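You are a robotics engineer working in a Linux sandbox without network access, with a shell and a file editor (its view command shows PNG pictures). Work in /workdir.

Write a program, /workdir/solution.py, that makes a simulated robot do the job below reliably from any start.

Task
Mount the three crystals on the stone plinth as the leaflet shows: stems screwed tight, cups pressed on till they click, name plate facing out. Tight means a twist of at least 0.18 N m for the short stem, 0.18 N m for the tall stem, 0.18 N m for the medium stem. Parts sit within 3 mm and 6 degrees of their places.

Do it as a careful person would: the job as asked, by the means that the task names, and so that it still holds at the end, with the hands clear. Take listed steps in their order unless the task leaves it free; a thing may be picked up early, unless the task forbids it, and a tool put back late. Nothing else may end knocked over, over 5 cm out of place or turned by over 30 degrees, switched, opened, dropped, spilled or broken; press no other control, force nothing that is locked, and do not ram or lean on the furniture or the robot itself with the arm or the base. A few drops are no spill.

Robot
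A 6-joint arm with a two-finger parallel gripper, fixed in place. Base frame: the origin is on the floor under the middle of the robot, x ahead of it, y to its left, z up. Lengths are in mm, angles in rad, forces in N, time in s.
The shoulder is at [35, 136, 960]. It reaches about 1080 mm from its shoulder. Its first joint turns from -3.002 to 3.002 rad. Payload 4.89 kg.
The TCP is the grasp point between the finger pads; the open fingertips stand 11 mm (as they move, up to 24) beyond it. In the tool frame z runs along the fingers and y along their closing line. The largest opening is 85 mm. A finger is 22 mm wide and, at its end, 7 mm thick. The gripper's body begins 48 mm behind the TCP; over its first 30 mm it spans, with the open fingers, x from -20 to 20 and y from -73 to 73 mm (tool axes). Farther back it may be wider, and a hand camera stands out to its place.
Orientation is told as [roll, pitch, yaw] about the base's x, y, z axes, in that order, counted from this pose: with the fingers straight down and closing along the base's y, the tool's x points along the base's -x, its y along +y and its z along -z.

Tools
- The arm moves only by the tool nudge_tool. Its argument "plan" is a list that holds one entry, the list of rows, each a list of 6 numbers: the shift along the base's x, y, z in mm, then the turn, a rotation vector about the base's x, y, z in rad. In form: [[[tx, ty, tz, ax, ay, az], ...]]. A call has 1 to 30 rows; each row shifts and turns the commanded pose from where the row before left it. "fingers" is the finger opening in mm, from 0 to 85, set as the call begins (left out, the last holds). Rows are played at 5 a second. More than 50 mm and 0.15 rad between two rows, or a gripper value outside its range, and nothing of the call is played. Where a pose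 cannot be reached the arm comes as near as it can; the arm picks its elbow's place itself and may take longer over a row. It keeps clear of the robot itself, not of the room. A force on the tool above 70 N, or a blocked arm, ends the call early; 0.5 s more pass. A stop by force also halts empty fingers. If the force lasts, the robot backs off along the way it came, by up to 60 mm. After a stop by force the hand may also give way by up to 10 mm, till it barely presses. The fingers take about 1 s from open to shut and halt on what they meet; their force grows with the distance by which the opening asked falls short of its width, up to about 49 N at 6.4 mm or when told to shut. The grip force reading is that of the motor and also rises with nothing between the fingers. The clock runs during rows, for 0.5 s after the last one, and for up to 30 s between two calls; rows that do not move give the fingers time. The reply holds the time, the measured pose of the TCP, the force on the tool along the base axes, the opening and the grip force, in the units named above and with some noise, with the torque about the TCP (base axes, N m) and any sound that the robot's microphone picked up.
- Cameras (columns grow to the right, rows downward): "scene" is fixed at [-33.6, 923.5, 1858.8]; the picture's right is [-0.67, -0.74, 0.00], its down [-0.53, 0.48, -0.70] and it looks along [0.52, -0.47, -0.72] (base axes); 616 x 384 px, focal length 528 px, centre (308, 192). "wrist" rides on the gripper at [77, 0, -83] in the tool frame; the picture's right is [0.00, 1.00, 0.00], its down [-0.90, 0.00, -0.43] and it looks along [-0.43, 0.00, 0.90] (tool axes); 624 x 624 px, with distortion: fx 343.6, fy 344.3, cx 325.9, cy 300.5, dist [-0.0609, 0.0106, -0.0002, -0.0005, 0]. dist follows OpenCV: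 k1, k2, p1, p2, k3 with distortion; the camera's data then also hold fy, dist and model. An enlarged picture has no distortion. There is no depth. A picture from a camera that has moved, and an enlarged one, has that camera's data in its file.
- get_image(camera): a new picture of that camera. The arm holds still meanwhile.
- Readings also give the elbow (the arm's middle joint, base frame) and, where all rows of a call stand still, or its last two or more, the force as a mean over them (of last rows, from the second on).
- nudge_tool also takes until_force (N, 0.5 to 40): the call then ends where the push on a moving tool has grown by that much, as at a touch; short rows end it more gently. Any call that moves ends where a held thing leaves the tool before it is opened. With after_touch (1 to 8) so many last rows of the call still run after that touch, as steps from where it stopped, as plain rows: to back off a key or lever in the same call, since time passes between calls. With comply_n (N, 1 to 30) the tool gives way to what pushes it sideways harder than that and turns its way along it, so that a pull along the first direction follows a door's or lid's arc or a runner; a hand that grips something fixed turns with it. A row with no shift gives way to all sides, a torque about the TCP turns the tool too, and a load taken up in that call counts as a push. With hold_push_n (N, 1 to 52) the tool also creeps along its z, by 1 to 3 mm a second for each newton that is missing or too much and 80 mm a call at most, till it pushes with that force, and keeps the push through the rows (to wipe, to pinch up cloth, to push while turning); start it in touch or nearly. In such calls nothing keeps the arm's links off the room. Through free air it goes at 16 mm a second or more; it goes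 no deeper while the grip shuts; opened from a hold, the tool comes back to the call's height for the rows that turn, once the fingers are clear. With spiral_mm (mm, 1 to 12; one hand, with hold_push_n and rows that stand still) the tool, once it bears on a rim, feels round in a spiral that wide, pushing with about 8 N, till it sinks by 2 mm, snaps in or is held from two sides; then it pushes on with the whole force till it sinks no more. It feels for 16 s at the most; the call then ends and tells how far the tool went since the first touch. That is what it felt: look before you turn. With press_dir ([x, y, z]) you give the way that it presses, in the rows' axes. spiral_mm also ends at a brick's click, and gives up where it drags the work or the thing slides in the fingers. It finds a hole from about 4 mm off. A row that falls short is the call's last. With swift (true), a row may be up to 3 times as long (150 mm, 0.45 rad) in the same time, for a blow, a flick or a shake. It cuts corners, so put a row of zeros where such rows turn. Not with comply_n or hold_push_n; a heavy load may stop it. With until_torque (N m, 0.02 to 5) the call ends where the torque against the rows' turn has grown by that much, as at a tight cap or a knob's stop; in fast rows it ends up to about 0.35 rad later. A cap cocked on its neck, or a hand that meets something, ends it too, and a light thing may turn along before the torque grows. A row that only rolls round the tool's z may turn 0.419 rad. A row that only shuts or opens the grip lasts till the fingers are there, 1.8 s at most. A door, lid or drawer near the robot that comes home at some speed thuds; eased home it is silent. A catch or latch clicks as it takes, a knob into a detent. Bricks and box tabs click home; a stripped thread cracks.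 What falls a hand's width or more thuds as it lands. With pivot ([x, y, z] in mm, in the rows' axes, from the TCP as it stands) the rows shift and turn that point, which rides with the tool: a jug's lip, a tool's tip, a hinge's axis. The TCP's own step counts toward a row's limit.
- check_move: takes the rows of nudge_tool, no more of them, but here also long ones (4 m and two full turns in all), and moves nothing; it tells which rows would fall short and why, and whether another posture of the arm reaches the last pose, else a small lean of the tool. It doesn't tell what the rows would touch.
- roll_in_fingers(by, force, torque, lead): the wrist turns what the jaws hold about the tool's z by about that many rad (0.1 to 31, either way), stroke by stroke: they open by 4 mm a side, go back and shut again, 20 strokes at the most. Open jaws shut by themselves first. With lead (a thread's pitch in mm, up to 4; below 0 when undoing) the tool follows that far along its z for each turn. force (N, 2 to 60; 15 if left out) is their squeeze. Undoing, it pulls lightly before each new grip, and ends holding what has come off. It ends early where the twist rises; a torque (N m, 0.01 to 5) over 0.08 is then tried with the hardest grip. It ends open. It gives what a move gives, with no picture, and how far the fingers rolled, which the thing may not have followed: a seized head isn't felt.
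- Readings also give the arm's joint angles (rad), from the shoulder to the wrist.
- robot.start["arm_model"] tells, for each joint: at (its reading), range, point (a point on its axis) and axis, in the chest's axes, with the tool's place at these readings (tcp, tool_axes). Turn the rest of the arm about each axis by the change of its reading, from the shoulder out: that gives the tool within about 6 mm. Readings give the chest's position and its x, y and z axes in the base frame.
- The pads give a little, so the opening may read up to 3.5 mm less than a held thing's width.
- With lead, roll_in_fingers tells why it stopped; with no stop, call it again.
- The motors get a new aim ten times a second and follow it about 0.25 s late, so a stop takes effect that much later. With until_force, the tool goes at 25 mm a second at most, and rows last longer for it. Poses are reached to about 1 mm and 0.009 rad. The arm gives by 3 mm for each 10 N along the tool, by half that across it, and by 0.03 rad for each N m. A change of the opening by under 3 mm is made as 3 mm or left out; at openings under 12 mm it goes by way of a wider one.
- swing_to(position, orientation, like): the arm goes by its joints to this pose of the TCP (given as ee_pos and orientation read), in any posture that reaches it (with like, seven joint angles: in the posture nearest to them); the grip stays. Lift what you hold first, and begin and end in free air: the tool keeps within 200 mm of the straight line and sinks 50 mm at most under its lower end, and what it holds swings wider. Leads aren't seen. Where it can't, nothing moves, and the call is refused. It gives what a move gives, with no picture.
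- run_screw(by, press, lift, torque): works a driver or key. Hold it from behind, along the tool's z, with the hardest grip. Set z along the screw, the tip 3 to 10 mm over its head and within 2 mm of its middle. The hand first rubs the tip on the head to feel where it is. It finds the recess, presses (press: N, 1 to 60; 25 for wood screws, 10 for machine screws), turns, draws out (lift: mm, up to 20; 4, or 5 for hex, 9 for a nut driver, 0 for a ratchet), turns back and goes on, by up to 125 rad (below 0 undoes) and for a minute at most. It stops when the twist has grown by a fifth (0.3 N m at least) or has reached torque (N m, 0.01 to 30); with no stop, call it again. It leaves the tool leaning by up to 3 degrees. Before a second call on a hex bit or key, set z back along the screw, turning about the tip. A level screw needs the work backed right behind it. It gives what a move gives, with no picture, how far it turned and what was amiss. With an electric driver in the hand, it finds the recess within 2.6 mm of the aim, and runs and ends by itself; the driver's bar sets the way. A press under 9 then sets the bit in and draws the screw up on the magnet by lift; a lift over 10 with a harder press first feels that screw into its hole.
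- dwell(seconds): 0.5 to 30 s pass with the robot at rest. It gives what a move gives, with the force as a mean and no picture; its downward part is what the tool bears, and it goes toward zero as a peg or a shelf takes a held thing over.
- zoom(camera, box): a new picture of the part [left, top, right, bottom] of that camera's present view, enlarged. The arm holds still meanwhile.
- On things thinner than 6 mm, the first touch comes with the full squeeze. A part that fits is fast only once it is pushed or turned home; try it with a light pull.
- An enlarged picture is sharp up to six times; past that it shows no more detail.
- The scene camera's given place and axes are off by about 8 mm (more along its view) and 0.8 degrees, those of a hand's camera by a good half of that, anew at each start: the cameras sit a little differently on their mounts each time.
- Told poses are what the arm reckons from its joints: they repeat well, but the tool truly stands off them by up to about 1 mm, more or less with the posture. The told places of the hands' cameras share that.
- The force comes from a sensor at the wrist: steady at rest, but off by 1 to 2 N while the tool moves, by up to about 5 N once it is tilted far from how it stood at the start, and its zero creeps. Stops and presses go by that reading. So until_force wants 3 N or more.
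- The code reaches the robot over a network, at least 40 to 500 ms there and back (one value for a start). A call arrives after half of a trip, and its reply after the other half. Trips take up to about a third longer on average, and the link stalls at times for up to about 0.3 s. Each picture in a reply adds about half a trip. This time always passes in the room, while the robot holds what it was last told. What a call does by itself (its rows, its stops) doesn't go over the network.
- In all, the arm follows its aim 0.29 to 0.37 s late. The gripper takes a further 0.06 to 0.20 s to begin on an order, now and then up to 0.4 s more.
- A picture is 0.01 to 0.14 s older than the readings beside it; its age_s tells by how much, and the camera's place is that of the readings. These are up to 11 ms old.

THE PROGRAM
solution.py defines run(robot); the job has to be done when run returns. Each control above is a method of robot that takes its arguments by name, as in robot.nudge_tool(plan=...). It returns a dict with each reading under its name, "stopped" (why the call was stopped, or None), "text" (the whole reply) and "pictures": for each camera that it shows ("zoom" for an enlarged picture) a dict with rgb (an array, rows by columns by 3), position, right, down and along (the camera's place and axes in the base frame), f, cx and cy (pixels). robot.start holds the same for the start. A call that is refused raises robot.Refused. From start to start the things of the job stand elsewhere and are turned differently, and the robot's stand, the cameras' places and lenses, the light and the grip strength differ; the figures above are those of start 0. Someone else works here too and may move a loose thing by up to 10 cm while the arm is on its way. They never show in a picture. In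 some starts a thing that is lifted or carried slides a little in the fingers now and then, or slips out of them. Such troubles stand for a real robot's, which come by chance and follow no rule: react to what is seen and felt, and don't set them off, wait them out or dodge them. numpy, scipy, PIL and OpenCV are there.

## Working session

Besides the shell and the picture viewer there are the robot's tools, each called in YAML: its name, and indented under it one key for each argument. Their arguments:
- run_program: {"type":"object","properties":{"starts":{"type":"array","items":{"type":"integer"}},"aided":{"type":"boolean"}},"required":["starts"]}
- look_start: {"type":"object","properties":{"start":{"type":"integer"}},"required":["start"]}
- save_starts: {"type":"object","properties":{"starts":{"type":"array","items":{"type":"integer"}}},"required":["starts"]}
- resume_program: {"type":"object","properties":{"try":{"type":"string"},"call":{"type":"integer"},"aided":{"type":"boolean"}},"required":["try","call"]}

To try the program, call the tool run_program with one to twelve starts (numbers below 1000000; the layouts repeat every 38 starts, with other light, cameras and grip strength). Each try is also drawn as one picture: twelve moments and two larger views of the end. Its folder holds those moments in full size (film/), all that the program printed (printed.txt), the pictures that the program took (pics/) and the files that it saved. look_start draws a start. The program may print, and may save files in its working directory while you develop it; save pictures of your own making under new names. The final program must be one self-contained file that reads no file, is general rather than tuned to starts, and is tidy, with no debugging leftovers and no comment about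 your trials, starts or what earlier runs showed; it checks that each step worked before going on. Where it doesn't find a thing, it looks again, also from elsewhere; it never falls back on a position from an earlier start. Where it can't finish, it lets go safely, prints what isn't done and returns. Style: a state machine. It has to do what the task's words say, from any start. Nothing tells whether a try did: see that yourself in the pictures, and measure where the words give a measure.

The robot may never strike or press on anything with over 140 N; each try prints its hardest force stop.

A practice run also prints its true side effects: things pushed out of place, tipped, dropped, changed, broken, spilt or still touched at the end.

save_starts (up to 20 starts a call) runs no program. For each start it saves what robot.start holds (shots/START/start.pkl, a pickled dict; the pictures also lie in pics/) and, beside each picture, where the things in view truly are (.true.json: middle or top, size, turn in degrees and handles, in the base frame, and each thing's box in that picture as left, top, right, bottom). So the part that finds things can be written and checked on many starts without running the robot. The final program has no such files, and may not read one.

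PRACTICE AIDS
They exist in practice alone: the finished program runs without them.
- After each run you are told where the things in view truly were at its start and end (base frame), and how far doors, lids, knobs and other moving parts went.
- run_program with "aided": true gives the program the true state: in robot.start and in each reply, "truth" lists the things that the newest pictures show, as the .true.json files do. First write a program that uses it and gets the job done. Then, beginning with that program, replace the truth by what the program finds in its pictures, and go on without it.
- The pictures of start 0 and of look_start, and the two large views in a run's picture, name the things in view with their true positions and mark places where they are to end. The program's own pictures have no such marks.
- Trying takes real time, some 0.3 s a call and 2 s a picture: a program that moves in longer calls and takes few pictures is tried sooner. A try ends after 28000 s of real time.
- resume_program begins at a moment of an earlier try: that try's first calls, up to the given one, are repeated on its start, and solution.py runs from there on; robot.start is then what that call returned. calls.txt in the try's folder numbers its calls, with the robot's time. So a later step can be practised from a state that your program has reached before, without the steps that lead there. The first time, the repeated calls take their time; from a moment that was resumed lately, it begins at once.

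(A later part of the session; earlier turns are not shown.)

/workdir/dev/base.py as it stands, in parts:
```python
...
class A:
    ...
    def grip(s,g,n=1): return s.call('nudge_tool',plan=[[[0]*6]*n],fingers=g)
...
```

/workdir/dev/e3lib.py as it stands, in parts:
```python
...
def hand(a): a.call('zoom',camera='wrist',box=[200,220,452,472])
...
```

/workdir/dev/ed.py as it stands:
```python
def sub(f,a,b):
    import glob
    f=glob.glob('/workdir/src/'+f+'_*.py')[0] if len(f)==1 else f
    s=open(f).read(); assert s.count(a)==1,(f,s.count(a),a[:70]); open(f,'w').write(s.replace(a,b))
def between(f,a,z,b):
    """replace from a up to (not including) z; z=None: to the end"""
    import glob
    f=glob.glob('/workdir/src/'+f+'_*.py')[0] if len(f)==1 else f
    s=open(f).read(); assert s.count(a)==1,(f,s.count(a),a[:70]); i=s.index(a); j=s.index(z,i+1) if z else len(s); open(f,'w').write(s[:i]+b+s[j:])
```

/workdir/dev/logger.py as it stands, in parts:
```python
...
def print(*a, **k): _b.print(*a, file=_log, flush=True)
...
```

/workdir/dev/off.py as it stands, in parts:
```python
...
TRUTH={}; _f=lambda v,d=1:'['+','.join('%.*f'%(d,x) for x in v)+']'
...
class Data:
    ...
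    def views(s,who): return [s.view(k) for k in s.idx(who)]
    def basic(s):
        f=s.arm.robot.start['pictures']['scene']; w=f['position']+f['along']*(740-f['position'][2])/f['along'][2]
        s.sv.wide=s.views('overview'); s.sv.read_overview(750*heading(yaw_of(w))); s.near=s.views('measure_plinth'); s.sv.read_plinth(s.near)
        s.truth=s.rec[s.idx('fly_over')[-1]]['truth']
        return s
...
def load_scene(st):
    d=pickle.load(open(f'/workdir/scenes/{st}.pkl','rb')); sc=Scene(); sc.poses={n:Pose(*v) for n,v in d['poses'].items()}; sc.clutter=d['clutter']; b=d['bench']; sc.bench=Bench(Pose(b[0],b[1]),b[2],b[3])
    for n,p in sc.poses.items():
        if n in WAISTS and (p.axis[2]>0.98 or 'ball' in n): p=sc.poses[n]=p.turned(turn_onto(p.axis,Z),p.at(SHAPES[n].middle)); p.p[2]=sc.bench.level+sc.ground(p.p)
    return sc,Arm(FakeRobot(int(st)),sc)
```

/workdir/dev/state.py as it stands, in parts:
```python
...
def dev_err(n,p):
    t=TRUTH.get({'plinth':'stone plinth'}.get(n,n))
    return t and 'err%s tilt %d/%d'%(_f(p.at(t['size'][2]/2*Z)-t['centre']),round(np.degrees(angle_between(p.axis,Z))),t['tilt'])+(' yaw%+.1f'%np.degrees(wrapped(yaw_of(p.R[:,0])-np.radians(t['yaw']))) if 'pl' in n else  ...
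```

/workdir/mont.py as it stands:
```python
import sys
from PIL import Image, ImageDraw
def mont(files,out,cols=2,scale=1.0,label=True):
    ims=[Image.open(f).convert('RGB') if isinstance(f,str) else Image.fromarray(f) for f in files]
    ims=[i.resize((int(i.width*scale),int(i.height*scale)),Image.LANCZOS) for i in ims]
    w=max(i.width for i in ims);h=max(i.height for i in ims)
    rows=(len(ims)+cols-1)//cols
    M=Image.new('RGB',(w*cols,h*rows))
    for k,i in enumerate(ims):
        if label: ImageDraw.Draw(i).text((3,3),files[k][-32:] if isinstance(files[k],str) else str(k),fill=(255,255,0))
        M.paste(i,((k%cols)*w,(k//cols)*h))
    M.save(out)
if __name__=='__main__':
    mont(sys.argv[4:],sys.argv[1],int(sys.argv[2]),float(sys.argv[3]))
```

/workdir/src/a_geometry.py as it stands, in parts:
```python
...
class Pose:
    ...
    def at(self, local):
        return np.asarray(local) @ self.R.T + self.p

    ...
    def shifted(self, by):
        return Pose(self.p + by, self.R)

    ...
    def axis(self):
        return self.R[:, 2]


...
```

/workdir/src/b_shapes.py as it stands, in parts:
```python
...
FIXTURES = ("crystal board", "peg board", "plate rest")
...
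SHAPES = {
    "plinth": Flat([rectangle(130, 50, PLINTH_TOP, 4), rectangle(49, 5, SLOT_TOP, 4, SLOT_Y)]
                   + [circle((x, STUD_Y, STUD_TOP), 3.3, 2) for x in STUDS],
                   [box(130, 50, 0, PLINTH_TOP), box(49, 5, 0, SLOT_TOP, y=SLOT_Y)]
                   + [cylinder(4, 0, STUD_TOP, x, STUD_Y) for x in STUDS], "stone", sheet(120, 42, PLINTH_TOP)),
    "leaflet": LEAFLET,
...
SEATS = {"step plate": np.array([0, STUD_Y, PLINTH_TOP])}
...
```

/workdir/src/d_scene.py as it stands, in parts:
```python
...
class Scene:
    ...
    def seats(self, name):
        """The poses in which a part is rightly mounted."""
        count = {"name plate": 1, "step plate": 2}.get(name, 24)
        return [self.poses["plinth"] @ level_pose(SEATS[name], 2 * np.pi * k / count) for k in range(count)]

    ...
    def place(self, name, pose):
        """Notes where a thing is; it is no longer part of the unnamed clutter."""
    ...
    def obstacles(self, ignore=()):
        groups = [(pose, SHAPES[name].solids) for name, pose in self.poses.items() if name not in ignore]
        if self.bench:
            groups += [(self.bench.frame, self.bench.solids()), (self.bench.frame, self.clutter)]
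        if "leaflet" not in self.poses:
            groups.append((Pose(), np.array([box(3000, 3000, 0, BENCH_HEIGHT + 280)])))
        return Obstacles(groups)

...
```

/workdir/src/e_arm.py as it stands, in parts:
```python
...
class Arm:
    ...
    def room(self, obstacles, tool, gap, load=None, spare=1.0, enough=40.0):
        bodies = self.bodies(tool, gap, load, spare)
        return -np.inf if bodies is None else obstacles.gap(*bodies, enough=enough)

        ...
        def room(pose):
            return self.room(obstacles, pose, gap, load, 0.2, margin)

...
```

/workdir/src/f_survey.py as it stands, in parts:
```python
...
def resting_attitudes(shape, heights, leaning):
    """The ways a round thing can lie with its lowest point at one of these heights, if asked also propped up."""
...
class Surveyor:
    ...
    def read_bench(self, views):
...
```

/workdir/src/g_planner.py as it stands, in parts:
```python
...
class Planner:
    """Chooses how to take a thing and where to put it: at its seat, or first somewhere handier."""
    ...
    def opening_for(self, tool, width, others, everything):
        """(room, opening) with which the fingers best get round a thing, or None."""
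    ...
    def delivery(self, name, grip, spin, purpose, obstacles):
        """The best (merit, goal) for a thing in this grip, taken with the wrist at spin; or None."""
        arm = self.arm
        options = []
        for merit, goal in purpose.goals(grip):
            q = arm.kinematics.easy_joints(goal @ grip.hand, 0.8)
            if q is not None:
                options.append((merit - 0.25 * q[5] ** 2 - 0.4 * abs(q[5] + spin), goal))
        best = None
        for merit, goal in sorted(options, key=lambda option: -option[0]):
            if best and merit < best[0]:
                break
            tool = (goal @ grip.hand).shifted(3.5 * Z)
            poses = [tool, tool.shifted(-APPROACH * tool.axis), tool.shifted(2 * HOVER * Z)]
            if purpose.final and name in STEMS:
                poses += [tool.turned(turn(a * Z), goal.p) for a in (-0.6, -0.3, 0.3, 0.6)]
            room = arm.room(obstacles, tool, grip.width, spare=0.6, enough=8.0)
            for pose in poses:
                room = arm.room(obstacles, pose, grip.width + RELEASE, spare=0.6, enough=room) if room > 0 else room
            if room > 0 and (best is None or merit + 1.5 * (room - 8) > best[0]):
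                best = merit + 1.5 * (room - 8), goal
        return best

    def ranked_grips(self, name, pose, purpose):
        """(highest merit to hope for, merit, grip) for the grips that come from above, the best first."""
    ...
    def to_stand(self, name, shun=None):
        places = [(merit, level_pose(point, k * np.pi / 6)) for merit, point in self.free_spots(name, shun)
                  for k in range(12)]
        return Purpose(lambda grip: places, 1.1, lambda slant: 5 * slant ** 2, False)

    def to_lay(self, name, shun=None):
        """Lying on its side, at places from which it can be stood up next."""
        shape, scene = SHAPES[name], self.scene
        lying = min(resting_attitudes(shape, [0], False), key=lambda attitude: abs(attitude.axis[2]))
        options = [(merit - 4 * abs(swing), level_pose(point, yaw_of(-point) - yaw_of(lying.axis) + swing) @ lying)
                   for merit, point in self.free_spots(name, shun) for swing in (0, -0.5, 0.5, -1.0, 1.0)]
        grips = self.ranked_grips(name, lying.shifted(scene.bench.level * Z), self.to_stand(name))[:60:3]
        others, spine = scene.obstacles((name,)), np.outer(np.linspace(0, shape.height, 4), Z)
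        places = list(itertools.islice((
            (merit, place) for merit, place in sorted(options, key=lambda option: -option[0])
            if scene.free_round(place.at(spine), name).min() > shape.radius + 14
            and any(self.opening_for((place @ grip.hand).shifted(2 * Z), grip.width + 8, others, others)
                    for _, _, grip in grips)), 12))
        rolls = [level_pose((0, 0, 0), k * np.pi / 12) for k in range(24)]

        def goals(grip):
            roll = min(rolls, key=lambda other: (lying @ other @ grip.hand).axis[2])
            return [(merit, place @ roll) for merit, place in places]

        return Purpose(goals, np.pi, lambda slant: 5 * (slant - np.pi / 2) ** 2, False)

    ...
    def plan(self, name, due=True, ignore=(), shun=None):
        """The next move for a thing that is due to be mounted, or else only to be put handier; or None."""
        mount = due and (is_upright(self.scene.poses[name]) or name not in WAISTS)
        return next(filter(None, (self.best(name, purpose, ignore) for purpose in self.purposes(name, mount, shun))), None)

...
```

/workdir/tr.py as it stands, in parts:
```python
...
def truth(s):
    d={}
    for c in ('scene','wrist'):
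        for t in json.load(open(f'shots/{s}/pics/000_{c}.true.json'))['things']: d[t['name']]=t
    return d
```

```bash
            arm.in_hand = centred(arm.held, seen @ self.pictured.inverse() @ arm.in_hand)
            self.pictured = seen
        return slid

    def lift(self):
        arm = self.arm
        rest = arm.aim
        if arm.straight(rest.shifted(24 * Z), stride=5.0, until_force=16.0):
            arm.straight(rest)
            name = arm.held
            self.let_go(arm.gap + 6)
            raise Trouble(f"the {name} is held down")

    def let_go(self, opening):
        """Opens the fingers and draws them off what they held."""
        arm = self.arm
        if arm.held:
            self.scene.place(arm.held, arm.tool @ arm.in_hand)
        arm.held = None
        arm.fingers(opening)
        arm.straight(arm.aim.shifted(-APPROACH * arm.aim.axis), stride=9.0)

    def hover(self, goal, height):
        """Brings the held thing exactly above the goal, from nearby."""
        arm = self.arm
        over = (goal @ arm.in_hand.inverse()).shifted(height * Z)
        arm.straight(over, stride=5.0, swing=0.05, rest=1)
        arm.settle(over, arm.in_hand.p)

    def above(self, goal):
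        return (self.arm.tool @ self.arm.in_hand).p[2] - goal.p[2]

    def lower(self, goal, force=4.0):
        """Lowers the held thing till it bears on something; tells how far above the goal that is."""
        arm = self.arm
        arm.straight(arm.aim.shifted(-(self.above(goal) + 6) * Z), stride=1.5, until_force=force)
        print("LOWERED", arm.held, round(self.above(goal), 1))  # DEV
        return self.above(goal)

    def feel_in(self, push):
        """Feels round for the way in and pushes the held thing down it."""
        self.arm.play([], 10, hold_push_n=push, spiral_mm=3.5, press_dir=[0, 0, -1])

    def insert(self, goal):
        """Lowers the held part onto or into what takes it."""
        name = self.arm.held
        self.hover(goal, ENTRY[name] + 5)
        left = self.lower(goal, 6.0 if name == "step plate" else 4.0)
        if left < -3.5:
            raise Trouble(f"nothing took the {name}")
        inside = 7.5 if name in STEMS else min(ENTRY[name] / 2, 4.5)
        if left > inside and name not in (*CUPS, "rose quartz ball"):
            self.feel_in(8.0)
            print("FELT", name, round(self.above(goal), 1))  # DEV
            if self.above(goal) > inside:
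                raise Trouble(f"the {name} did not go in")

    def press(self):
        """Presses the held cup onto its pin and lets go. Tells whether it clicked."""
        arm = self.arm
        arm.heard = ""
        for _ in range(2):
            if not clicked(arm.heard):
                self.feel_in(50.0)
        left = self.above(self.scene.seats(arm.held)[0])
        print("PRESSED", arm.held, round(left, 1), arm.heard)  # DEV
        if left > ENTRY[arm.held] - 2 and not clicked(arm.heard):
            raise Trouble(f"the {arm.held} did not go on")
        self.let_go(arm.gap + 16)
        return clicked(arm.heard)

    def free_swing(self, centre, sense):
        """How far the hand can turn one way round the stem that it holds."""
        arm = self.arm
        obstacles = self.scene.obstacles((arm.held,))
        for angle in np.arange(0.1, STROKE + 0.35, 0.1):
            pose = arm.aim.turned(turn(sense * angle * Z), centre)
            if min(arm.room(obstacles, pose.shifted(-sunk * Z), arm.gap + RELEASE, spare=0.4) for sunk in (0, 5)) < 0:
                break
        return angle - 0.1

    def twist(self, centre):
        """The torque on the hand about an upright axis, in N m."""
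        arm = self.arm
        return (arm.moment + np.cross(arm.tool.p - centre, arm.force) / 1000)[2]

    def tighten(self, centre, slack):
        """With the hardest grip, turns on in small steps. Tells whether the twist rose to tight."""
        arm = self.arm
        arm.fingers(0)
        for _ in range(14):
            arm.play([arm.aim.turned(turn(-0.015 * Z), centre)], rest=2)
            if self.twist(centre) - slack >= TIGHT:
                return True
        return False

    def screw(self):
        """Turns the held stem down its stud, stroke by stroke, and lets go. Tells whether it came tight."""
        arm = self.arm
        name, home, width, stem = arm.held, arm.aim, arm.gap, arm.tool @ arm.in_hand
        ahead = self.free_swing(stem.p, -1) - 0.2
        behind = min(self.free_swing(stem.p, 1), STROKE - ahead)
        if ahead + behind < 0.3:
            raise Trouble(f"there is no room to turn the {name}")
        seat = self.scene.seats(name)[0]
        travel = np.clip(self.above(seat), 0, 5)
        self.scene.place(name, seat)
        arm.held = None
        first, turned, drift, slack, tight = 0.0, 0.0, np.zeros(3), self.twist(stem.p), False

        def at(angle, total):
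            return home.turned(turn(-angle * Z), stem.p).shifted(drift - min(LEAD * total / (2 * np.pi), travel) * Z)

        while turned < 50:
            loose = arm.force
            arm.fingers(width - 2)
            closing = arm.tool.R[:, 1] * [1, 1, 0]
            drift += 0.1 * np.clip((arm.force - loose) @ closing, -8, 8) * closing
            angles = np.linspace(first, ahead, int(abs(ahead - first) / 0.075) + 2)[1:]
            stopped = arm.play([at(a, turned + a - first) for a in angles], until_torque=0.09)
            last = -turn_vector(arm.tool.R @ home.R.T)[2]
            turned += max(last - first, 0.2)
            tight = bool(stopped or self.twist(stem.p) - slack > 0.12) and self.tighten(stem.p + drift, slack)
            if tight:
                break
            arm.fingers(width + RELEASE)
            first, last = -behind, -turn_vector(arm.aim.R @ home.R.T)[2]
            arm.play([at(a, turned) for a in np.linspace(last, first, int(abs(last - first) / 0.28) + 2)[1:]], 2, swift=True)
            slack = self.twist(stem.p)
        print("SCREWED", name, tight, round(turned, 1), round(ahead, 1), round(behind, 1), drift.round(1), round(self.twist(stem.p) - slack, 2))  # DEV
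        self.let_go(width + RELEASE)
        return tight


''')
sub('h','''

def centred(''','''LEAD, STROKE = 1.25, 2.1  # the studs' pitch, and how far the hand turns a stem in one go
TIGHT = 0.32  # N m: the 0.18 asked for, with a margin for the sensor's noise


def clicked(heard):
    return "snap" in heard or "click" in heard


def apart(shape, a, b):
    """How far any part of a thing moves from one pose to the other."""
    return np.linalg.norm(a.at(shape.patch) - b.at(shape.patch), axis=1).max()


def centred(''')
EOF
cat > src/i_job.py <<'EOF'
# ---------------------------------------------------------------- the job

class Job:
    """The state machine. Each state is a method that does one step, checks it and returns the next state."""

    PATIENCE = 12  # setbacks and extra moves allowed for one part

    def __init__(self, robot):
        self.scene = Scene()
        self.arm = Arm(robot, self.scene)
        self.surveyor = Surveyor(self.arm, self.scene)
        self.planner = Planner(self.arm, self.scene)
        self.fitter = Fitter(self.arm, self.scene)
        self.rest_pose = self.arm.tool
        self.surveyed = False
        self.errands = []  # (part, place to keep it away from) for parts to be moved before their turn
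        self.fastened = set()  # stems that came tight and cups that clicked
        self.name = self.move = self.trouble = None
        self.setbacks = self.misses = 0

    def work(self):
        state = self.survey
        state = dev_first(self, state)  # DEV
        while state:
            try:
                dev_state(self, state)  # DEV
                state = state()
            except Trouble as trouble:
                print(f"Setback: {trouble}.")
                self.trouble = trouble
                self.setbacks += 1
                state = self.recover if self.setbacks <= self.PATIENCE else self.give_up

    @property
    def due(self):
        """The next part in the leaflet's order."""
        return next((name for name in SEATS if name not in self.scene.mounted), None)

    @property
    def twist(self):
        """Makes each new look after a setback come from elsewhere."""
        return (0.0, 0.6, -0.6)[self.setbacks % 3]

    def survey(self):
        self.surveyor.overview(self.twist / 2)
        self.surveyor.measure_plinth()
        self.surveyed = True
        return self.search

    def search(self):
        self.surveyor.search(getattr(self.trouble, "near", None), self.twist)
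        self.errands = [(name, None) for name in WAISTS if name in self.scene.poses and name != self.due
                        and name not in self.scene.mounted and self.planner.shut_in_later(name)]
        return self.locate

    def locate(self):
        if not self.due:
            return self.review
        self.name = self.errands[0][0] if self.errands else self.due
        if self.errands and self.name not in self.scene.poses:
            self.errands.pop(0)
            return self.locate
        self.scene.place(self.name, self.surveyor.inspect(self.name, self.twist))
        return self.plan_errand if self.errands else self.decide

    def plan_errand(self):
        self.move = self.planner.plan(self.name, False, shun=self.errands[0][1])
        if not self.move:
            self.errands.pop(0)
        return self.grasp if self.move else self.locate

    def seated(self, name):
        aside, up, angle = self.scene.misfit(name, self.scene.poses[name])
        print("MISFIT", name, round(aside, 1), round(up, 1), round(angle, 3))  # DEV
        return np.hypot(aside, up) < 2.8 and angle < 0.1

    def started(self, name):
        """Whether a stem or cup is on its stud or pin, from which it must not be pulled."""
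        aside, up, angle = self.scene.misfit(name, self.scene.poses[name])
        return name in STEMS + CUPS and aside < 3.5 and up < 7.5 and angle < 0.15

    def decide(self):
        """Ticks the due part off if it is seen to be mounted; otherwise plans its next move."""
        scene, name = self.scene, self.name
        if not self.seated(name) and scene.misfit(name, scene.poses[name])[0] < 15:
            scene.move_plinth(self.surveyor.inspect("plinth", self.twist))
        if self.seated(name) and (name in self.fastened or name not in STEMS + CUPS):
            print(f"Mounted: {name}.")
            scene.mounted.append(name)
            self.setbacks = 0
            return self.locate
        self.fastened.discard(name)
        self.move = self.planner.in_place(name) if self.started(name) else self.planner.plan(name)
        return self.grasp if self.move else self.make_room

    def make_room(self):
        blocker = self.planner.blocker(self.name)
        if not blocker:
            raise Lost(f"there is no way to take the {self.name}", self.scene.poses[self.name].p)
        self.errands.append((blocker, self.scene.poses[self.name].p))
        raise Trouble(f"the {blocker} is in the way of the {self.name}")

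    def grasp(self):
        move, self.misses = self.move, 0
        print("MOVE", move.name, move.final, "w", move.grip.width, "slant", round(np.degrees(move.grip.slant)), "open", move.opening, "merit", round(move.merit, 1), move.goal.p.round(0), round(move.goal.axis[2], 2))  # DEV
        self.planner.tried[move.name].append(self.scene.poses[move.name] @ move.grip.hand)
        self.fitter.take(move)
        if move.final and self.started(move.name):
            return self.fasten
        self.fitter.lift()
        return self.carry

    def carry(self):
        """Takes the held part to above its goal, and changes the goal if the part has slid in the fingers."""
        arm, name = self.arm, self.name
        for _ in range(3):
            slid = apart(SHAPES[name], arm.in_hand, self.move.grip.hand.inverse())
            if slid > 3:
                self.move = self.planner.amend(self.move, self.move.final and (slid < 6 or name not in STEMS + CUPS))
                if not self.move:
                    return self.put_back
            height = (ENTRY[name] if self.move.final else 0) + HOVER
            arm.travel((self.move.goal @ arm.in_hand.inverse()).shifted(height * Z))
            if self.fitter.check_hold() < 3:
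                return self.check_plinth if self.move.final else self.set_down
        raise Trouble(f"the {name} keeps sliding")

    def set_down(self):
        goal = self.move.goal
        self.fitter.hover(goal, 10.0)
        left = self.fitter.lower(goal.shifted(-4 * Z)) - 4
        if left > 4 and self.fitter.check_hold() < 3:
            self.scene.mark(goal.p + left * Z)
            raise Trouble(f"something is under the {self.name}")
        self.fitter.let_go(self.arm.gap + RELEASE + 3)
        if self.errands:
            self.errands.pop(0)
        else:
            self.setbacks += 1
        return self.locate if self.setbacks <= self.PATIENCE else self.give_up

    def put_back(self):
        """Returns the held part to where it was taken from."""
        arm, place = self.arm, self.scene.poses[self.arm.held]
        arm.travel((place @ arm.in_hand.inverse()).shifted(HOVER * Z))
        self.fitter.lower(place)
        self.fitter.let_go(arm.gap + 6)
        raise Trouble(f"the {self.name} had to be put back")

    def check_plinth(self):
        """Sees that the plinth is where it was; after a miss, or if it is not, measures it again."""
        old = self.scene.poses["plinth"]
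        if self.misses == 0 and self.surveyor.plinth_in_place():
            return self.insert
        self.surveyor.remeasure_plinth(self.twist)
        self.move = self.move._replace(goal=self.scene.poses["plinth"] @ old.inverse() @ self.move.goal)
        if apart(SHAPES["plinth"], old, self.scene.poses["plinth"]) > 3:
            self.move = self.planner.amend(self.move, True)
            return self.carry if self.move else self.put_back
        self.arm.travel((self.move.goal @ self.arm.in_hand.inverse()).shifted((ENTRY[self.name] + HOVER) * Z))
        self.fitter.check_hold()
        return self.insert

    def insert(self):
        self.fitter.insert(self.move.goal)
        return self.fasten if self.name in STEMS + CUPS else self.release

    def fasten(self):
        if not (self.fitter.screw() if self.name in STEMS else self.fitter.press()):
            raise Trouble(f"the {self.name} is not fast yet")
        self.fastened.add(self.name)
        return self.locate

    def release(self):
        self.fitter.let_go(self.arm.gap + RELEASE)
        self.scene.place(self.name, self.move.goal)
        self.setbacks += 1
        return self.locate if self.setbacks <= self.PATIENCE + 1 else self.give_up

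    def review(self):
        """Looks once more at the crystals, which only rest in their cups."""
        for name in CRYSTALS:
            self.scene.mounted.remove(name)
            self.scene.place(name, self.surveyor.inspect(name, self.twist))
            if not self.seated(name):
                raise Trouble(f"the {name} has shifted")
            self.scene.mounted.append(name)
        return self.withdraw

    def recover(self):
        arm = self.arm
        arm.back_off()
        if not self.surveyed:
            return self.survey
        if not arm.held:
            return self.search if isinstance(self.trouble, Lost) else self.locate
        self.misses += 1
        if self.misses > 2 and self.name not in WAISTS or self.misses > 4 or not self.move:
            return self.put_back
        self.move = self.planner.amend(self.move, self.move.final and (self.misses < 2 or self.name not in WAISTS))
        return self.carry if self.move else self.put_back

    def give_up(self):
        """Puts down what is held: where it came from or, failing that, on whatever is below it."""
        with contextlib.suppress(Trouble):
            self.arm.back_off()
            if self.arm.held:
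                self.put_back()
        with contextlib.suppress(Trouble):
            if self.arm.held:
                self.fitter.lower(self.scene.bench.frame)
                self.fitter.let_go(self.arm.gap + RELEASE)
        return self.withdraw

    def withdraw(self):
        with contextlib.suppress(Trouble):
            self.arm.travel(self.rest_pose)
        undone = [name for name in SEATS if name not in self.scene.mounted]
        print(f"Not done: {', '.join(undone)}." if undone else "The crystal stand is complete.")


def run(robot):
    robot = Spy(robot)  # DEV
    Job(robot).work()
EOF
python - <<'EOF'
exec(open('/workdir/dev/ed.py').read())
sub('g','self.failed = collections.defaultdict(list)','self.tried = collections.defaultdict(list)  # tool poses already used, so that a grip that failed is varied')
sub('g','self.failed[name]','self.tried[name]')
sub('e','''    def picture(self, box):''','''    def back_off(self):
        """Rises out of any touch, as far as the arm reaches and nothing is above."""
        obstacles = self.scene.obstacles((self.held,))
        if self.room(obstacles, self.aim, self.gap, self.load(), spare=0) < 12:
            self.straight(self._within_reach(self.aim.p + 25 * Z, self.wrist()), stride=5.0, until_force=20.0)

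    def picture(self, box):''')
between('f','''        print("INSPECT"''',None,'''        print("INSPECT", name, round(score, 2), (seen.p - pose.p).round(1), dev_err(name, seen))  # DEV
        if score < SURE:
            raise Lost(f"the {name} is not where it was", pose.p)
        return seen

    def plinth_in_place(self):
        """Whether one picture from where the hand is shows the plinth where it is believed to be."""
        shape, pose = SHAPES["plinth"], self.scene.poses["plinth"]
        views = [self.arm.look_past(pose.at(shape.middle), 160)]
        with self.screened("plinth", views):
            seen = fit(shape, pose, views, LEVEL)
            score = likeness(shape, seen, views, least=0.01)
        print("PLINTH", round(score, 2), round(apart(shape, pose, seen), 1), dev_err("plinth", pose))  # DEV
        return score > 0.35 and apart(shape, pose, seen) < 2.5

    def remeasure_plinth(self, twist):
        try:
            self.scene.move_plinth(self.inspect("plinth", twist))
        except Lost:
            self.follow_plinth(self.look_round(self.scene.poses["plinth"].p, 260, 450, twist))
            self.scene.move_plinth(self.inspect("plinth", twist))


''')
between('h','def apart(','def centred(','')
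sub('c','def traces(','''def apart(shape, a, b):
    """How far any part of a thing moves from one pose to the other."""
    return np.linalg.norm(a.at(shape.patch) - b.at(shape.patch), axis=1).max()


def traces(''')
# hidden patch points do not count for the colour either
sub('c','''        if view.screens and len(outline):
            outline = outline[~view.screens.hide(pose.at(outline[:, :3]), camera.p)]
''','')
sub('c','''        return sample(self.free, self.project(points)) > 0
''','''        seen = sample(self.free, self.project(points)) > 0
        return seen & ~self.screens.hide(points, self.camera.p) if self.screens else seen
''')
EOF
cd /workdir; cat > dev/state.py <<'EOF'
# dev: keep / restore the job for resume_program
_N0=[0]
_P=lambda p:p and (p.p.round(3).tolist(),p.R.round(6).tolist())
def dev_state(J,state):
    n=_n[0]+_N0[0]; print('== %s %s (call %d, cpu %.0f, real %.0f)'%(state.__name__,J.name,n,_time.process_time(),_time.time()-_t0))
    if not J.surveyed: return
    sc,arm=J.scene,J.arm; b=sc.bench; m=J.move
    S=dict(n=n,state=state.__name__,poses={k:_P(p) for k,p in sc.poses.items()},clutter=sc.clutter.round(0).astype(int).tolist(),bench=(_P(b.frame),b.low.tolist(),b.high.tolist()),offset=_P(arm.optics.offset),tint=arm.optics.tint.tolist(),held=arm.held,in_hand=_P(arm.in_hand),aim=_P(arm.aim),
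        kin={k:np.asarray(v).tolist() for k,v in vars(arm.kinematics).items()},lens={k:float(arm.lens[k]) for k in ('f','cx','cy')},mounted=list(sc.mounted),fastened=list(J.fastened),name=J.name,rest=_P(J.rest_pose),
        move=m and (m.name,_P(m.grip.hand),float(m.grip.width),float(m.grip.slant),float(m.opening),_P(m.goal),m.final),pictured=_P(J.fitter.pictured),clarity=J.fitter.clarity,errands=[(a,None if c is None else list(map(float,c))) for a,c in J.errands],setbacks=J.setbacks,
        near=None if getattr(J.trouble,'near',None) is None else J.trouble.near.tolist())
    open('states.txt','a').write(repr(S)+'\n')
def dev_restore(J,S):
    sc,arm=J.scene,J.arm; Q=lambda v:v and Pose(v[0],Rotation.from_matrix(v[1]).as_matrix())
    sc.poses={n:Q(v) for n,v in S['poses'].items()}; sc.clutter=np.reshape(S['clutter'],(-1,7)).astype(float); sc.bench=Bench(Q(S['bench'][0]),*S['bench'][1:]); sc.mounted=S['mounted']
    arm.kinematics.__dict__={k:np.array(v) for k,v in S['kin'].items()}; arm.lens=dict(S['lens'],rgb=np.zeros((624,624,3))); arm.optics.offset=Q(S['offset']); arm.optics.tint=np.array(S['tint'])
    arm.held=S['held']; arm.in_hand=Q(S['in_hand']); arm.aim=Q(S['aim']); J.fastened=set(S['fastened']); J.name=S['name']; J.rest_pose=Q(S['rest']); J.surveyed=True; m=S['move']
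    J.move=m and Move(0,m[0],Grip(Q(m[1]),m[2],m[3],0),m[4],Q(m[5]),m[6]); J.fitter.pictured=Q(S['pictured']); J.fitter.clarity=S['clarity']; J.errands=[(a,c and np.array(c)) for a,c in S['errands']]; J.setbacks=S['setbacks']
    if S['near']: J.trouble=Lost('',np.array(S['near']))
def dev_first(J,state):
    if 'STATE' not in globals(): return state
    _N0[0]=STATE['n']; dev_restore(J,STATE); J.arm.robot.gap=J.arm.gap
    return globals().get('dev_hook',lambda J,s:s)(J,getattr(J,STATE['state']))
def dev_err(n,p):
    t=TRUTH.get({'plinth':'stone plinth'}.get(n,n))
    return t and 'err%s tilt %d/%d'%(_f(p.at(t['size'][2]/2*Z)-t['centre']),round(np.degrees(angle_between(p.axis,Z))),t['tilt'])+(' yaw%+.1f'%np.degrees(wrapped(yaw_of(p.R[:,0])-np.radians(t['yaw']))) if 'pl' in n else '') or ''
EOF
python - <<'EOF'
exec(open('/workdir/dev/ed.py').read())
f='/workdir/dev/logger.py'
sub(f,"s._r = robot; s.start = robot.start; s.Refused = robot.Refused","s._r = robot; s.start = dict(globals().get('START0', {}), **robot.start); s.Refused = robot.Refused\n        if 'START0' in globals(): s.start['pictures'] = {'wrist': {}}")
sub(f,"""print('#%d t%.0f %s %s %s|' % (_n[0],""","""print('#%d t%.0f %s %s %s|' % (_n[0] + _N0[0],""")
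sub(f,"""(_n[0], len(_rec) - 1, who))""","""(_n[0] + _N0[0], len(_rec) - 1, who))""")
sub(f,"dict(n=_n[0], who","dict(n=_n[0] + _N0[0], who")
sub(f,"'call', 'play', 'picture',","'call', 'play', 'picture', 'close_up', 'look_past', 'straight',")
EOF
cat > build.py <<'EOF'
"""build.py dev | final | resume RUN CALL [hook.py]"""
import glob,sys,pickle,os
os.chdir('/workdir')
src=''.join(open(f).read() for f in sorted(glob.glob('src/[a-z]_*.py')))
if sys.argv[1]=='final': src=''.join(l for l in src.splitlines(True) if not l.rstrip().endswith('# DEV'))
else:
    src+=open('dev/logger.py').read()+open('dev/state.py').read()
    if sys.argv[1]=='resume':
        L=[l for l in open(sys.argv[2]+'/states.txt') if l.startswith("{'n': %s,"%sys.argv[3])]
        s=pickle.load(open('shots/0/start.pkl','rb'))
        src+='STATE='+L[0]+'START0='+repr({k:s[k] for k in ('arm_model','chest position','ee_pos','orientation','finger_gap','contact_force','moment')})+'\n'; print(L[0][:50])
        for f in sys.argv[4:]: src+=open(f).read()
open('solution.py','w').write(src); compile(src,'solution.py','exec')
EOF
python - <<'EOF'
exec(open('/workdir/dev/ed.py').read())
f='/workdir/dev/off.py'
sub(f,"from PIL import Image","TRUTH={}; _f=lambda v,d=1:'['+','.join('%.*f'%(d,x) for x in v)+']'\nexec(open('/workdir/dev/state.py').read())\nfrom PIL import Image")
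open('/workdir/dev/o5.py','w').write('''exec(open('dev/off.py').read())
for st in sys.argv[1:]:
    sc,arm=load_scene(st); P=Planner(arm,sc); out=[]; t=time.time()
    def do(m):
        tool=sc.poses[m.name]@m.grip.hand; sc.poses[m.name]=m.goal
        return '' if m.final and m.grip.slant==0 and m.merit>15 else ' [%s w%g a%.0f t%.0f p%g m%.0f]'%('F' if m.final else 'S' if is_upright(m.goal) else 'L',m.grip.width,np.degrees(m.grip.slant),np.degrees(angle_between(tool.axis,-Z)),(m.opening-m.grip.width)/2,m.merit)
    for n in [n for n in WAISTS if n in sc.poses and P.shut_in_later(n)]:
        m=P.plan(n,False); out.append('EARLY '+n+(do(m) if m else ' none'))
    for n in SEATS:
        txt=n[:4]
        for k in range(5):
            if n not in sc.poses: txt+=' missing'; break
            m=P.plan(n)
            if m is None:
                b=P.blocker(n); txt+=' BLOCKER %s'%b
                if not b: break
                txt+=do(P.plan(b,False,shun=sc.poses[n].p)); continue
            txt+=do(m)
            if m.final: break
        sc.poses[n]=m.goal if m and m.final and m.name==n else sc.seats(n)[0]; sc.mounted.append(n)
        if len(txt)>4: out.append(txt)
    print(st,'%.0fs'%(time.time()-t),'; '.join(out),flush=True)
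''')
EOF
export OMP_NUM_THREADS=1 OPENBLAS_NUM_THREADS=1; python build.py dev; (timeout 550 python dev/o5.py 0 8 10 11 12 13 > /tmp/a.txt 2>&1 &  timeout 550 python dev/o5.py 14 19 20 21 36 37 > /tmp/b.txt 2>&1; wait); cat /tmp/a.txt /tmp/b.txt
```

```text
0 43s step [F w44 a0 t0 p8 m9]; shor [S w25 a53 t42 p8 m9]; tall [L w14 a90 t28 p3 m9] [S w14 a53 t39 p8 m14]; medi [S w14 a45 t48 p8 m11]; deep [L w32 a105 t15 p8 m21] [S w32 a45 t45 p8 m15]; wide [F w44 a7 t7 p8 m18]; rose [F w48 a7 t7 p8 m7]; amet [F w22.5 a7 t7 p8 m20]; sele [L w30.5 a90 t4 p8 m19] [S w38 a45 t45 p8 m17]; name [F w3 a7 t8 p8 m6]
8 19s step [F w44 a0 t0 p8 m9]; shor [S w25 a53 t41 p8 m9]; tall [S w14 a60 t32 p8 m13]; medi [S w25 a60 t33 p8 m6]; rose [F w48 a7 t8 p8 m7]; amet [L w25 a90 t0 p8 m18] [S w25 a60 t30 p8 m10]; name [F w3 a7 t8 p8 m6]
10 28s step [F w44 a0 t0 p8 m9]; shor [S w25 a60 t33 p8 m10]; tall [S w14 a45 t52 p8 m15]; medi [L w29 a90 t2 p8 m17] [S w14 a45 t47 p8 m9]; rose [F w48 a7 t8 p8 m7]; name [F w3 a7 t8 p8 m5]
11 22s step [F w44 a0 t0 p8 m9]; shor [L w29 a112 t18 p8 m17] [S w25 a60 t35 p8 m8]; tall [S w14 a53 t39 p8 m13]; medi [L w14 a90 t2 p8 m16] [S w14 a45 t47 p8 m10]; wide [S w44 a22 t22 p8 m19]; rose [F w48 a7 t8 p8 m7]; name [F w3 a7 t8 p8 m6]
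12 21s step [F w44 a0 t0 p8 m9]; shor [L w29 a98 t3 p8 m19] [L w29 a98 t3 p8 m21] [L w29 a90 t5 p8 m22] [L w29 a90 t5 p8 m22] [L w29 a90 t5 p8 m22]; tall [S w14 a38 t54 p8 m13]; medi [S w14 a45 t47 p8 m12]; rose [F w48 a7 t7 p8 m7]; sele [S w38 a45 t13 p8 m20]; name [F w3 a7 t8 p8 m6]
13 13s step [F w44 a0 t0 p8 m10]; shor [S w25 a60 t34 p3 m7]; tall [S w14 a38 t47 p8 m10]; medi [S w14 a45 t47 p8 m11]; rose [F w48 a7 t7 p8 m7]; amet [F w22.5 a7 t7 p8 m21]; name [F w3 a7 t8 p8 m4]
14 26s step [F w44 a0 t0 p8 m9]; shor [L w29 a82 t11 p8 m18] [S w25 a53 t42 p8 m11] [F w25 a7 t8 p8 m19]; tall missing; medi [L w29 a90 t2 p8 m19] [S w25 a53 t40 p8 m11]; claw [F w43 a7 t7 p8 m17]; deep [F w32 a7 t7 p8 m21]; wide [F w44 a7 t8 p8 m18]; rose [F w48 a7 t8 p8 m7]; amet [F w22.5 a7 t7 p8 m20]; sele [F w38 a7 t8 p8 m15]; name [F w3 a7 t8 p8 m6]
19 24s step [F w44 a0 t0 p8 m10]; shor [L w29 a98 t22 p8 m22] [S w25 a53 t42 p8 m12]; tall [L w14 a98 t1 p3 m9] [S w14 a53 t39 p8 m14]; medi [S w14 a45 t47 p8 m11]; rose [F w48 a7 t7 p8 m7]; name [F w3 a7 t8 p8 m6]
20 17s step [F w44 a0 t0 p8 m9]; shor [S w25 a53 t42 p8 m11]; tall [S w14 a60 t35 p5 m7]; medi [S w14 a60 t32 p8 m6]; wide [S w44 a30 t12 p8 m18]; rose [F w48 a7 t7 p8 m6]; name [F w3 a7 t8 p8 m6]
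21 28s step [F w44 a0 t0 p8 m9]; shor [L w29 a98 t3 p8 m20] [S w25 a60 t35 p8 m6]; tall [S w14 a53 t41 p3 m5]; medi [S w25 a60 t21 p8 m10]; claw [S w43 a30 t30 p8 m17]; deep [F w32 a22 t23 p8 m11]; rose [F w48 a7 t7 p8 m7]; name [F w3 a7 t8 p8 m6]
36 23s step [F w44 a0 t0 p5 m9]; shor [L w29 a98 t20 p8 m20] [S w25 a53 t42 p8 m11]; tall [S w14 a53 t39 p8 m13]; medi [S w14 a45 t47 p8 m11]; wide [F w44 a22 t23 p8 m10]; rose [F w48 a7 t7 p8 m7]; sele [F w38 a7 t7 p8 m15]; name [F w3 a7 t8 p8 m4]
37 29s EARLY wide cup [S w44 a38 t38 p8 m14]; step [F w44 a0 t0 p8 m9]; shor [S w25 a45 t51 p8 m9]; tall [S w14 a60 t29 p8 m13]; medi [L w14 a98 t5 p8 m14] [S w14 a45 t49 p3 m6]; rose [F w48 a7 t7 p8 m6]; name [F w3 a7 t8 p8 m6]
```

```bash
cd /workdir && python - <<'EOF'
exec(open('dev/ed.py').read())
sub('g','room = arm.room(obstacles, tool, grip.width, spare=0.6, enough=8.0)','room = 8.0')
EOF
cat > /tmp/t.py <<'EOF'
exec(open('dev/off.py').read())
sc,arm=load_scene('12'); P=Planner(arm,sc); n='short stem'; sc.poses['step plate']=sc.seats('step plate')[0]
for k in range(2):
    m=P.plan(n); sc.poses[n]=m.goal; print(m.goal.p,m.goal.R[2],m.grip.hand.R[:,1])
    pu=P.to_stand(n); G=P.ranked_grips(n,m.goal,pu); print(len(G),[bool(P.opening_for(m.goal@g.hand,g.width,sc.obstacles((n,)),sc.obstacles())) for _,_,g in G[:20]])
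print([a.axis[2].round(2) for a in resting_attitudes(SHAPES[n],[0],False)][::9])
EOF
OMP_NUM_THREADS=1 python /tmp/t.py
```

```text
[827.88 253.17 755.29] [-1.    0.   -0.08] [-0. -1.  0.]
90 [False, False, False, False, False, False, False, False, False, False, False, False, False, False, False, False, False, False, False, False]
[828.22 179.51 755.29] [-1.    0.   -0.08] [-0. -1.  0.]
90 [False, False, False, False, False, False, False, False, False, False, False, False, False, False, False, False, False, False, False, False]
[np.float64(-0.08), np.float64(-0.08), np.float64(-0.08)]
```

```bash
cd /workdir && python - <<'EOF'
exec(open('dev/ed.py').read())
sub('g','''            and any(self.opening_for((place @ grip.hand).shifted(2 * Z), grip.width + 8, others, others)
                    for _, _, grip in grips)), 12))''','''            and all(any(self.opening_for((place @ grip.hand).shifted(by * place.axis * [1, 1, 0]), grip.width, others, others)
                        for _, _, grip in grips) for by in (-6, 6))), 12))''')
EOF
export OMP_NUM_THREADS=1 OPENBLAS_NUM_THREADS=1
cat > dev/o2.py <<'EOF'
exec(open('dev/off.py').read())
for st in sys.argv[1:]:
    t=time.time(); D=Data(glob.glob(f'runs/01[23]_start{st}')[0] if st.isdigit() else st).basic(); V=D.views('fly_over'); TRUTH.update(D.truth)
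    D.sv.read_bench(V)
    print(st,'t%.0f'%(time.time()-t),[n for n in (*SEATS,*FIXTURES) if n not in D.scene.poses],[(n,dev_err(n,p)) for n,p in D.scene.poses.items() if n in D.truth and 'leaf' not in n and (np.linalg.norm(p.at(D.truth[n]['size'][2]/2*Z)-D.truth[n]['centre'])>3 or n=='name plate')],flush=True)
    if os.environ.get('AGAIN'): D.sv.read_bench(V)
    b=D.scene.bench
    pickle.dump(dict(poses={n:(p.p,p.R) for n,p in D.scene.poses.items()},clutter=D.scene.clutter,bench=(b.frame.p,b.frame.R,b.low,b.high)),open(f'scenes/{D.start%38}.pkl','wb'))
EOF
(timeout 550 python dev/o5.py 12 0 11 19 > /tmp/a.txt 2>&1 &  AGAIN=1 timeout 550 python dev/o2.py 13 20 > /tmp/b.txt 2>&1; wait); cat /tmp/a.txt; cat /tmp/b.txt | tr '\n' ';'
```

```text
12 19s step [F w44 a0 t0 p8 m12]; shor [L w29 a90 t4 p8 m18] [S w25 a53 t42 p8 m9]; tall [S w14 a38 t54 p8 m13]; medi [S w14 a45 t47 p8 m12]; sele [S w38 a45 t13 p8 m20]; name [F w3 a7 t8 p8 m6]
0 36s step [F w44 a0 t0 p8 m12]; shor [S w25 a53 t42 p8 m9]; tall [L w14 a90 t28 p3 m9] [S w14 a53 t39 p8 m14]; medi [S w14 a45 t48 p8 m11]; deep [L w32 a105 t15 p8 m21] [S w32 a53 t38 p8 m15]; wide [F w44 a7 t7 p8 m18]; amet [F w22.5 a7 t7 p8 m20]; sele [L w30.5 a90 t4 p8 m19] [S w38 a45 t45 p8 m17]; name [F w3 a7 t8 p8 m6]
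11 17s step [F w44 a0 t0 p8 m12]; shor [L w29 a112 t18 p8 m17] [S w25 a60 t35 p8 m8]; tall [S w14 a53 t39 p8 m13]; medi [L w14 a90 t2 p8 m16] [S w14 a45 t47 p8 m10]; wide [S w44 a22 t22 p8 m19]; name [F w3 a7 t8 p8 m6]
19 19s step [F w44 a0 t0 p8 m12]; shor [L w29 a105 t14 p8 m21] [S w25 a53 t42 p8 m12]; tall [L w14 a105 t7 p3 m9] [S w14 a53 t39 p8 m14]; medi [S w14 a45 t47 p8 m11]; name [F w3 a7 t8 p8 m6]
JUDGE plinth 0.68;FLAT crystal board [0.73, 0.44, 0.44, 0.43, 0.37, 0.37, 0.29, 0.27];FLAT peg board [0.67, 0.64, 0.61, 0.45, 0.44, 0.36, 0.32, 0.28];FLAT step plate [0.65, 0.44, 0.4, 0.39, 0.35, 0.35, 0.28, 0.19];FLAT plate rest [];JUDGE name plate 0.63;PARTS {'shor': 0.33, 'tall': 0.43, 'medi': 0.41, 'claw': 0.43, 'deep': 0.6, 'wide': 0.5, 'rose': 0.78, 'amet': 0.6, 'sele': 0.53};13 t116 [] [('name plate', 'err[0.3,-0.8,-0.2] tilt 0/0 yaw+0.6'), ('wide cup', 'err[-0.2,0.7,-3.2] tilt 4/0')];JUDGE plinth 0.68;JUDGE name plate 0.63;JUDGE wide cup 0.49;JUDGE crystal board 0.62;JUDGE plate rest 0.48;JUDGE tall stem 0.44;JUDGE claw cup 0.43;JUDGE selenite tower 0.53;JUDGE medium stem 0.41;JUDGE step plate 0.46;JUDGE short stem 0.33;JUDGE amethyst point 0.6;JUDGE deep cup 0.6;JUDGE rose quartz ball 0.78;JUDGE peg board 0.57;FLAT crystal board [];FLAT peg board [];FLAT step plate [];FLAT plate rest [];PARTS {'shor': 0.33, 'medi': 0.41, 'claw': 0.43};JUDGE plinth 0.68;FLAT crystal board [0.86, 0.56, 0.55, 0.54, 0.46, 0.37, 0.36, 0.28];FLAT peg board [0.82, 0.68, 0.68, 0.48, 0.45, 0.4, 0.4, 0.39];FLAT step plate [0.84, 0.22, 0.14, 0.13, 0.13, 0.11, 0.1, 0.0];FLAT plate rest [];JUDGE name plate 0.78;PARTS {'shor': 0.51, 'tall': 0.6, 'medi': 0.55, 'claw': 0.47, 'deep': 0.67, 'wide': 0.56, 'rose': 0.96, 'amet': 0.68, 'sele': 0.66};20 t48 [] [('name plate', 'err[-0.0,-0.4,-0.1] tilt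 0/0 yaw-0.1')];JUDGE plinth 0.68;JUDGE name plate 0.78;JUDGE wide cup 0.56;JUDGE crystal board 0.77;JUDGE plate rest 0.61;JUDGE tall stem 0.61;JUDGE claw cup 0.59;JUDGE selenite tower 0.66;JUDGE medium stem 0.55;JUDGE step plate 0.7;JUDGE short stem 0.49;JUDGE amethyst point 0.68;JUDGE deep cup 0.66;JUDGE rose quartz ball 0.96;JUDGE peg board 0.73;FLAT crystal board [];FLAT peg board [];FLAT step plate [];FLAT plate rest [];PARTS {};
```

```bash
cd /workdir && python build.py dev
cat > sm.sh <<'EOF'
# sm.sh RUNPREFIX : one-line summaries
for d in /workdir/runs/$1*; do echo "--- $(basename $d): $(grep -c '^Mounted' $d/log.txt) mounted; $(grep '^== ' $d/log.txt | tail -1); $(tail -1 $d/log.txt | cut -c1-100)"; grep -n '^Setback' $d/log.txt | cut -c1-150 | head -${2:-8}; tail -3 $d/printed.txt | cut -c1-200; done
EOF
chmod +x sm.sh
```

```text
(no output)
```

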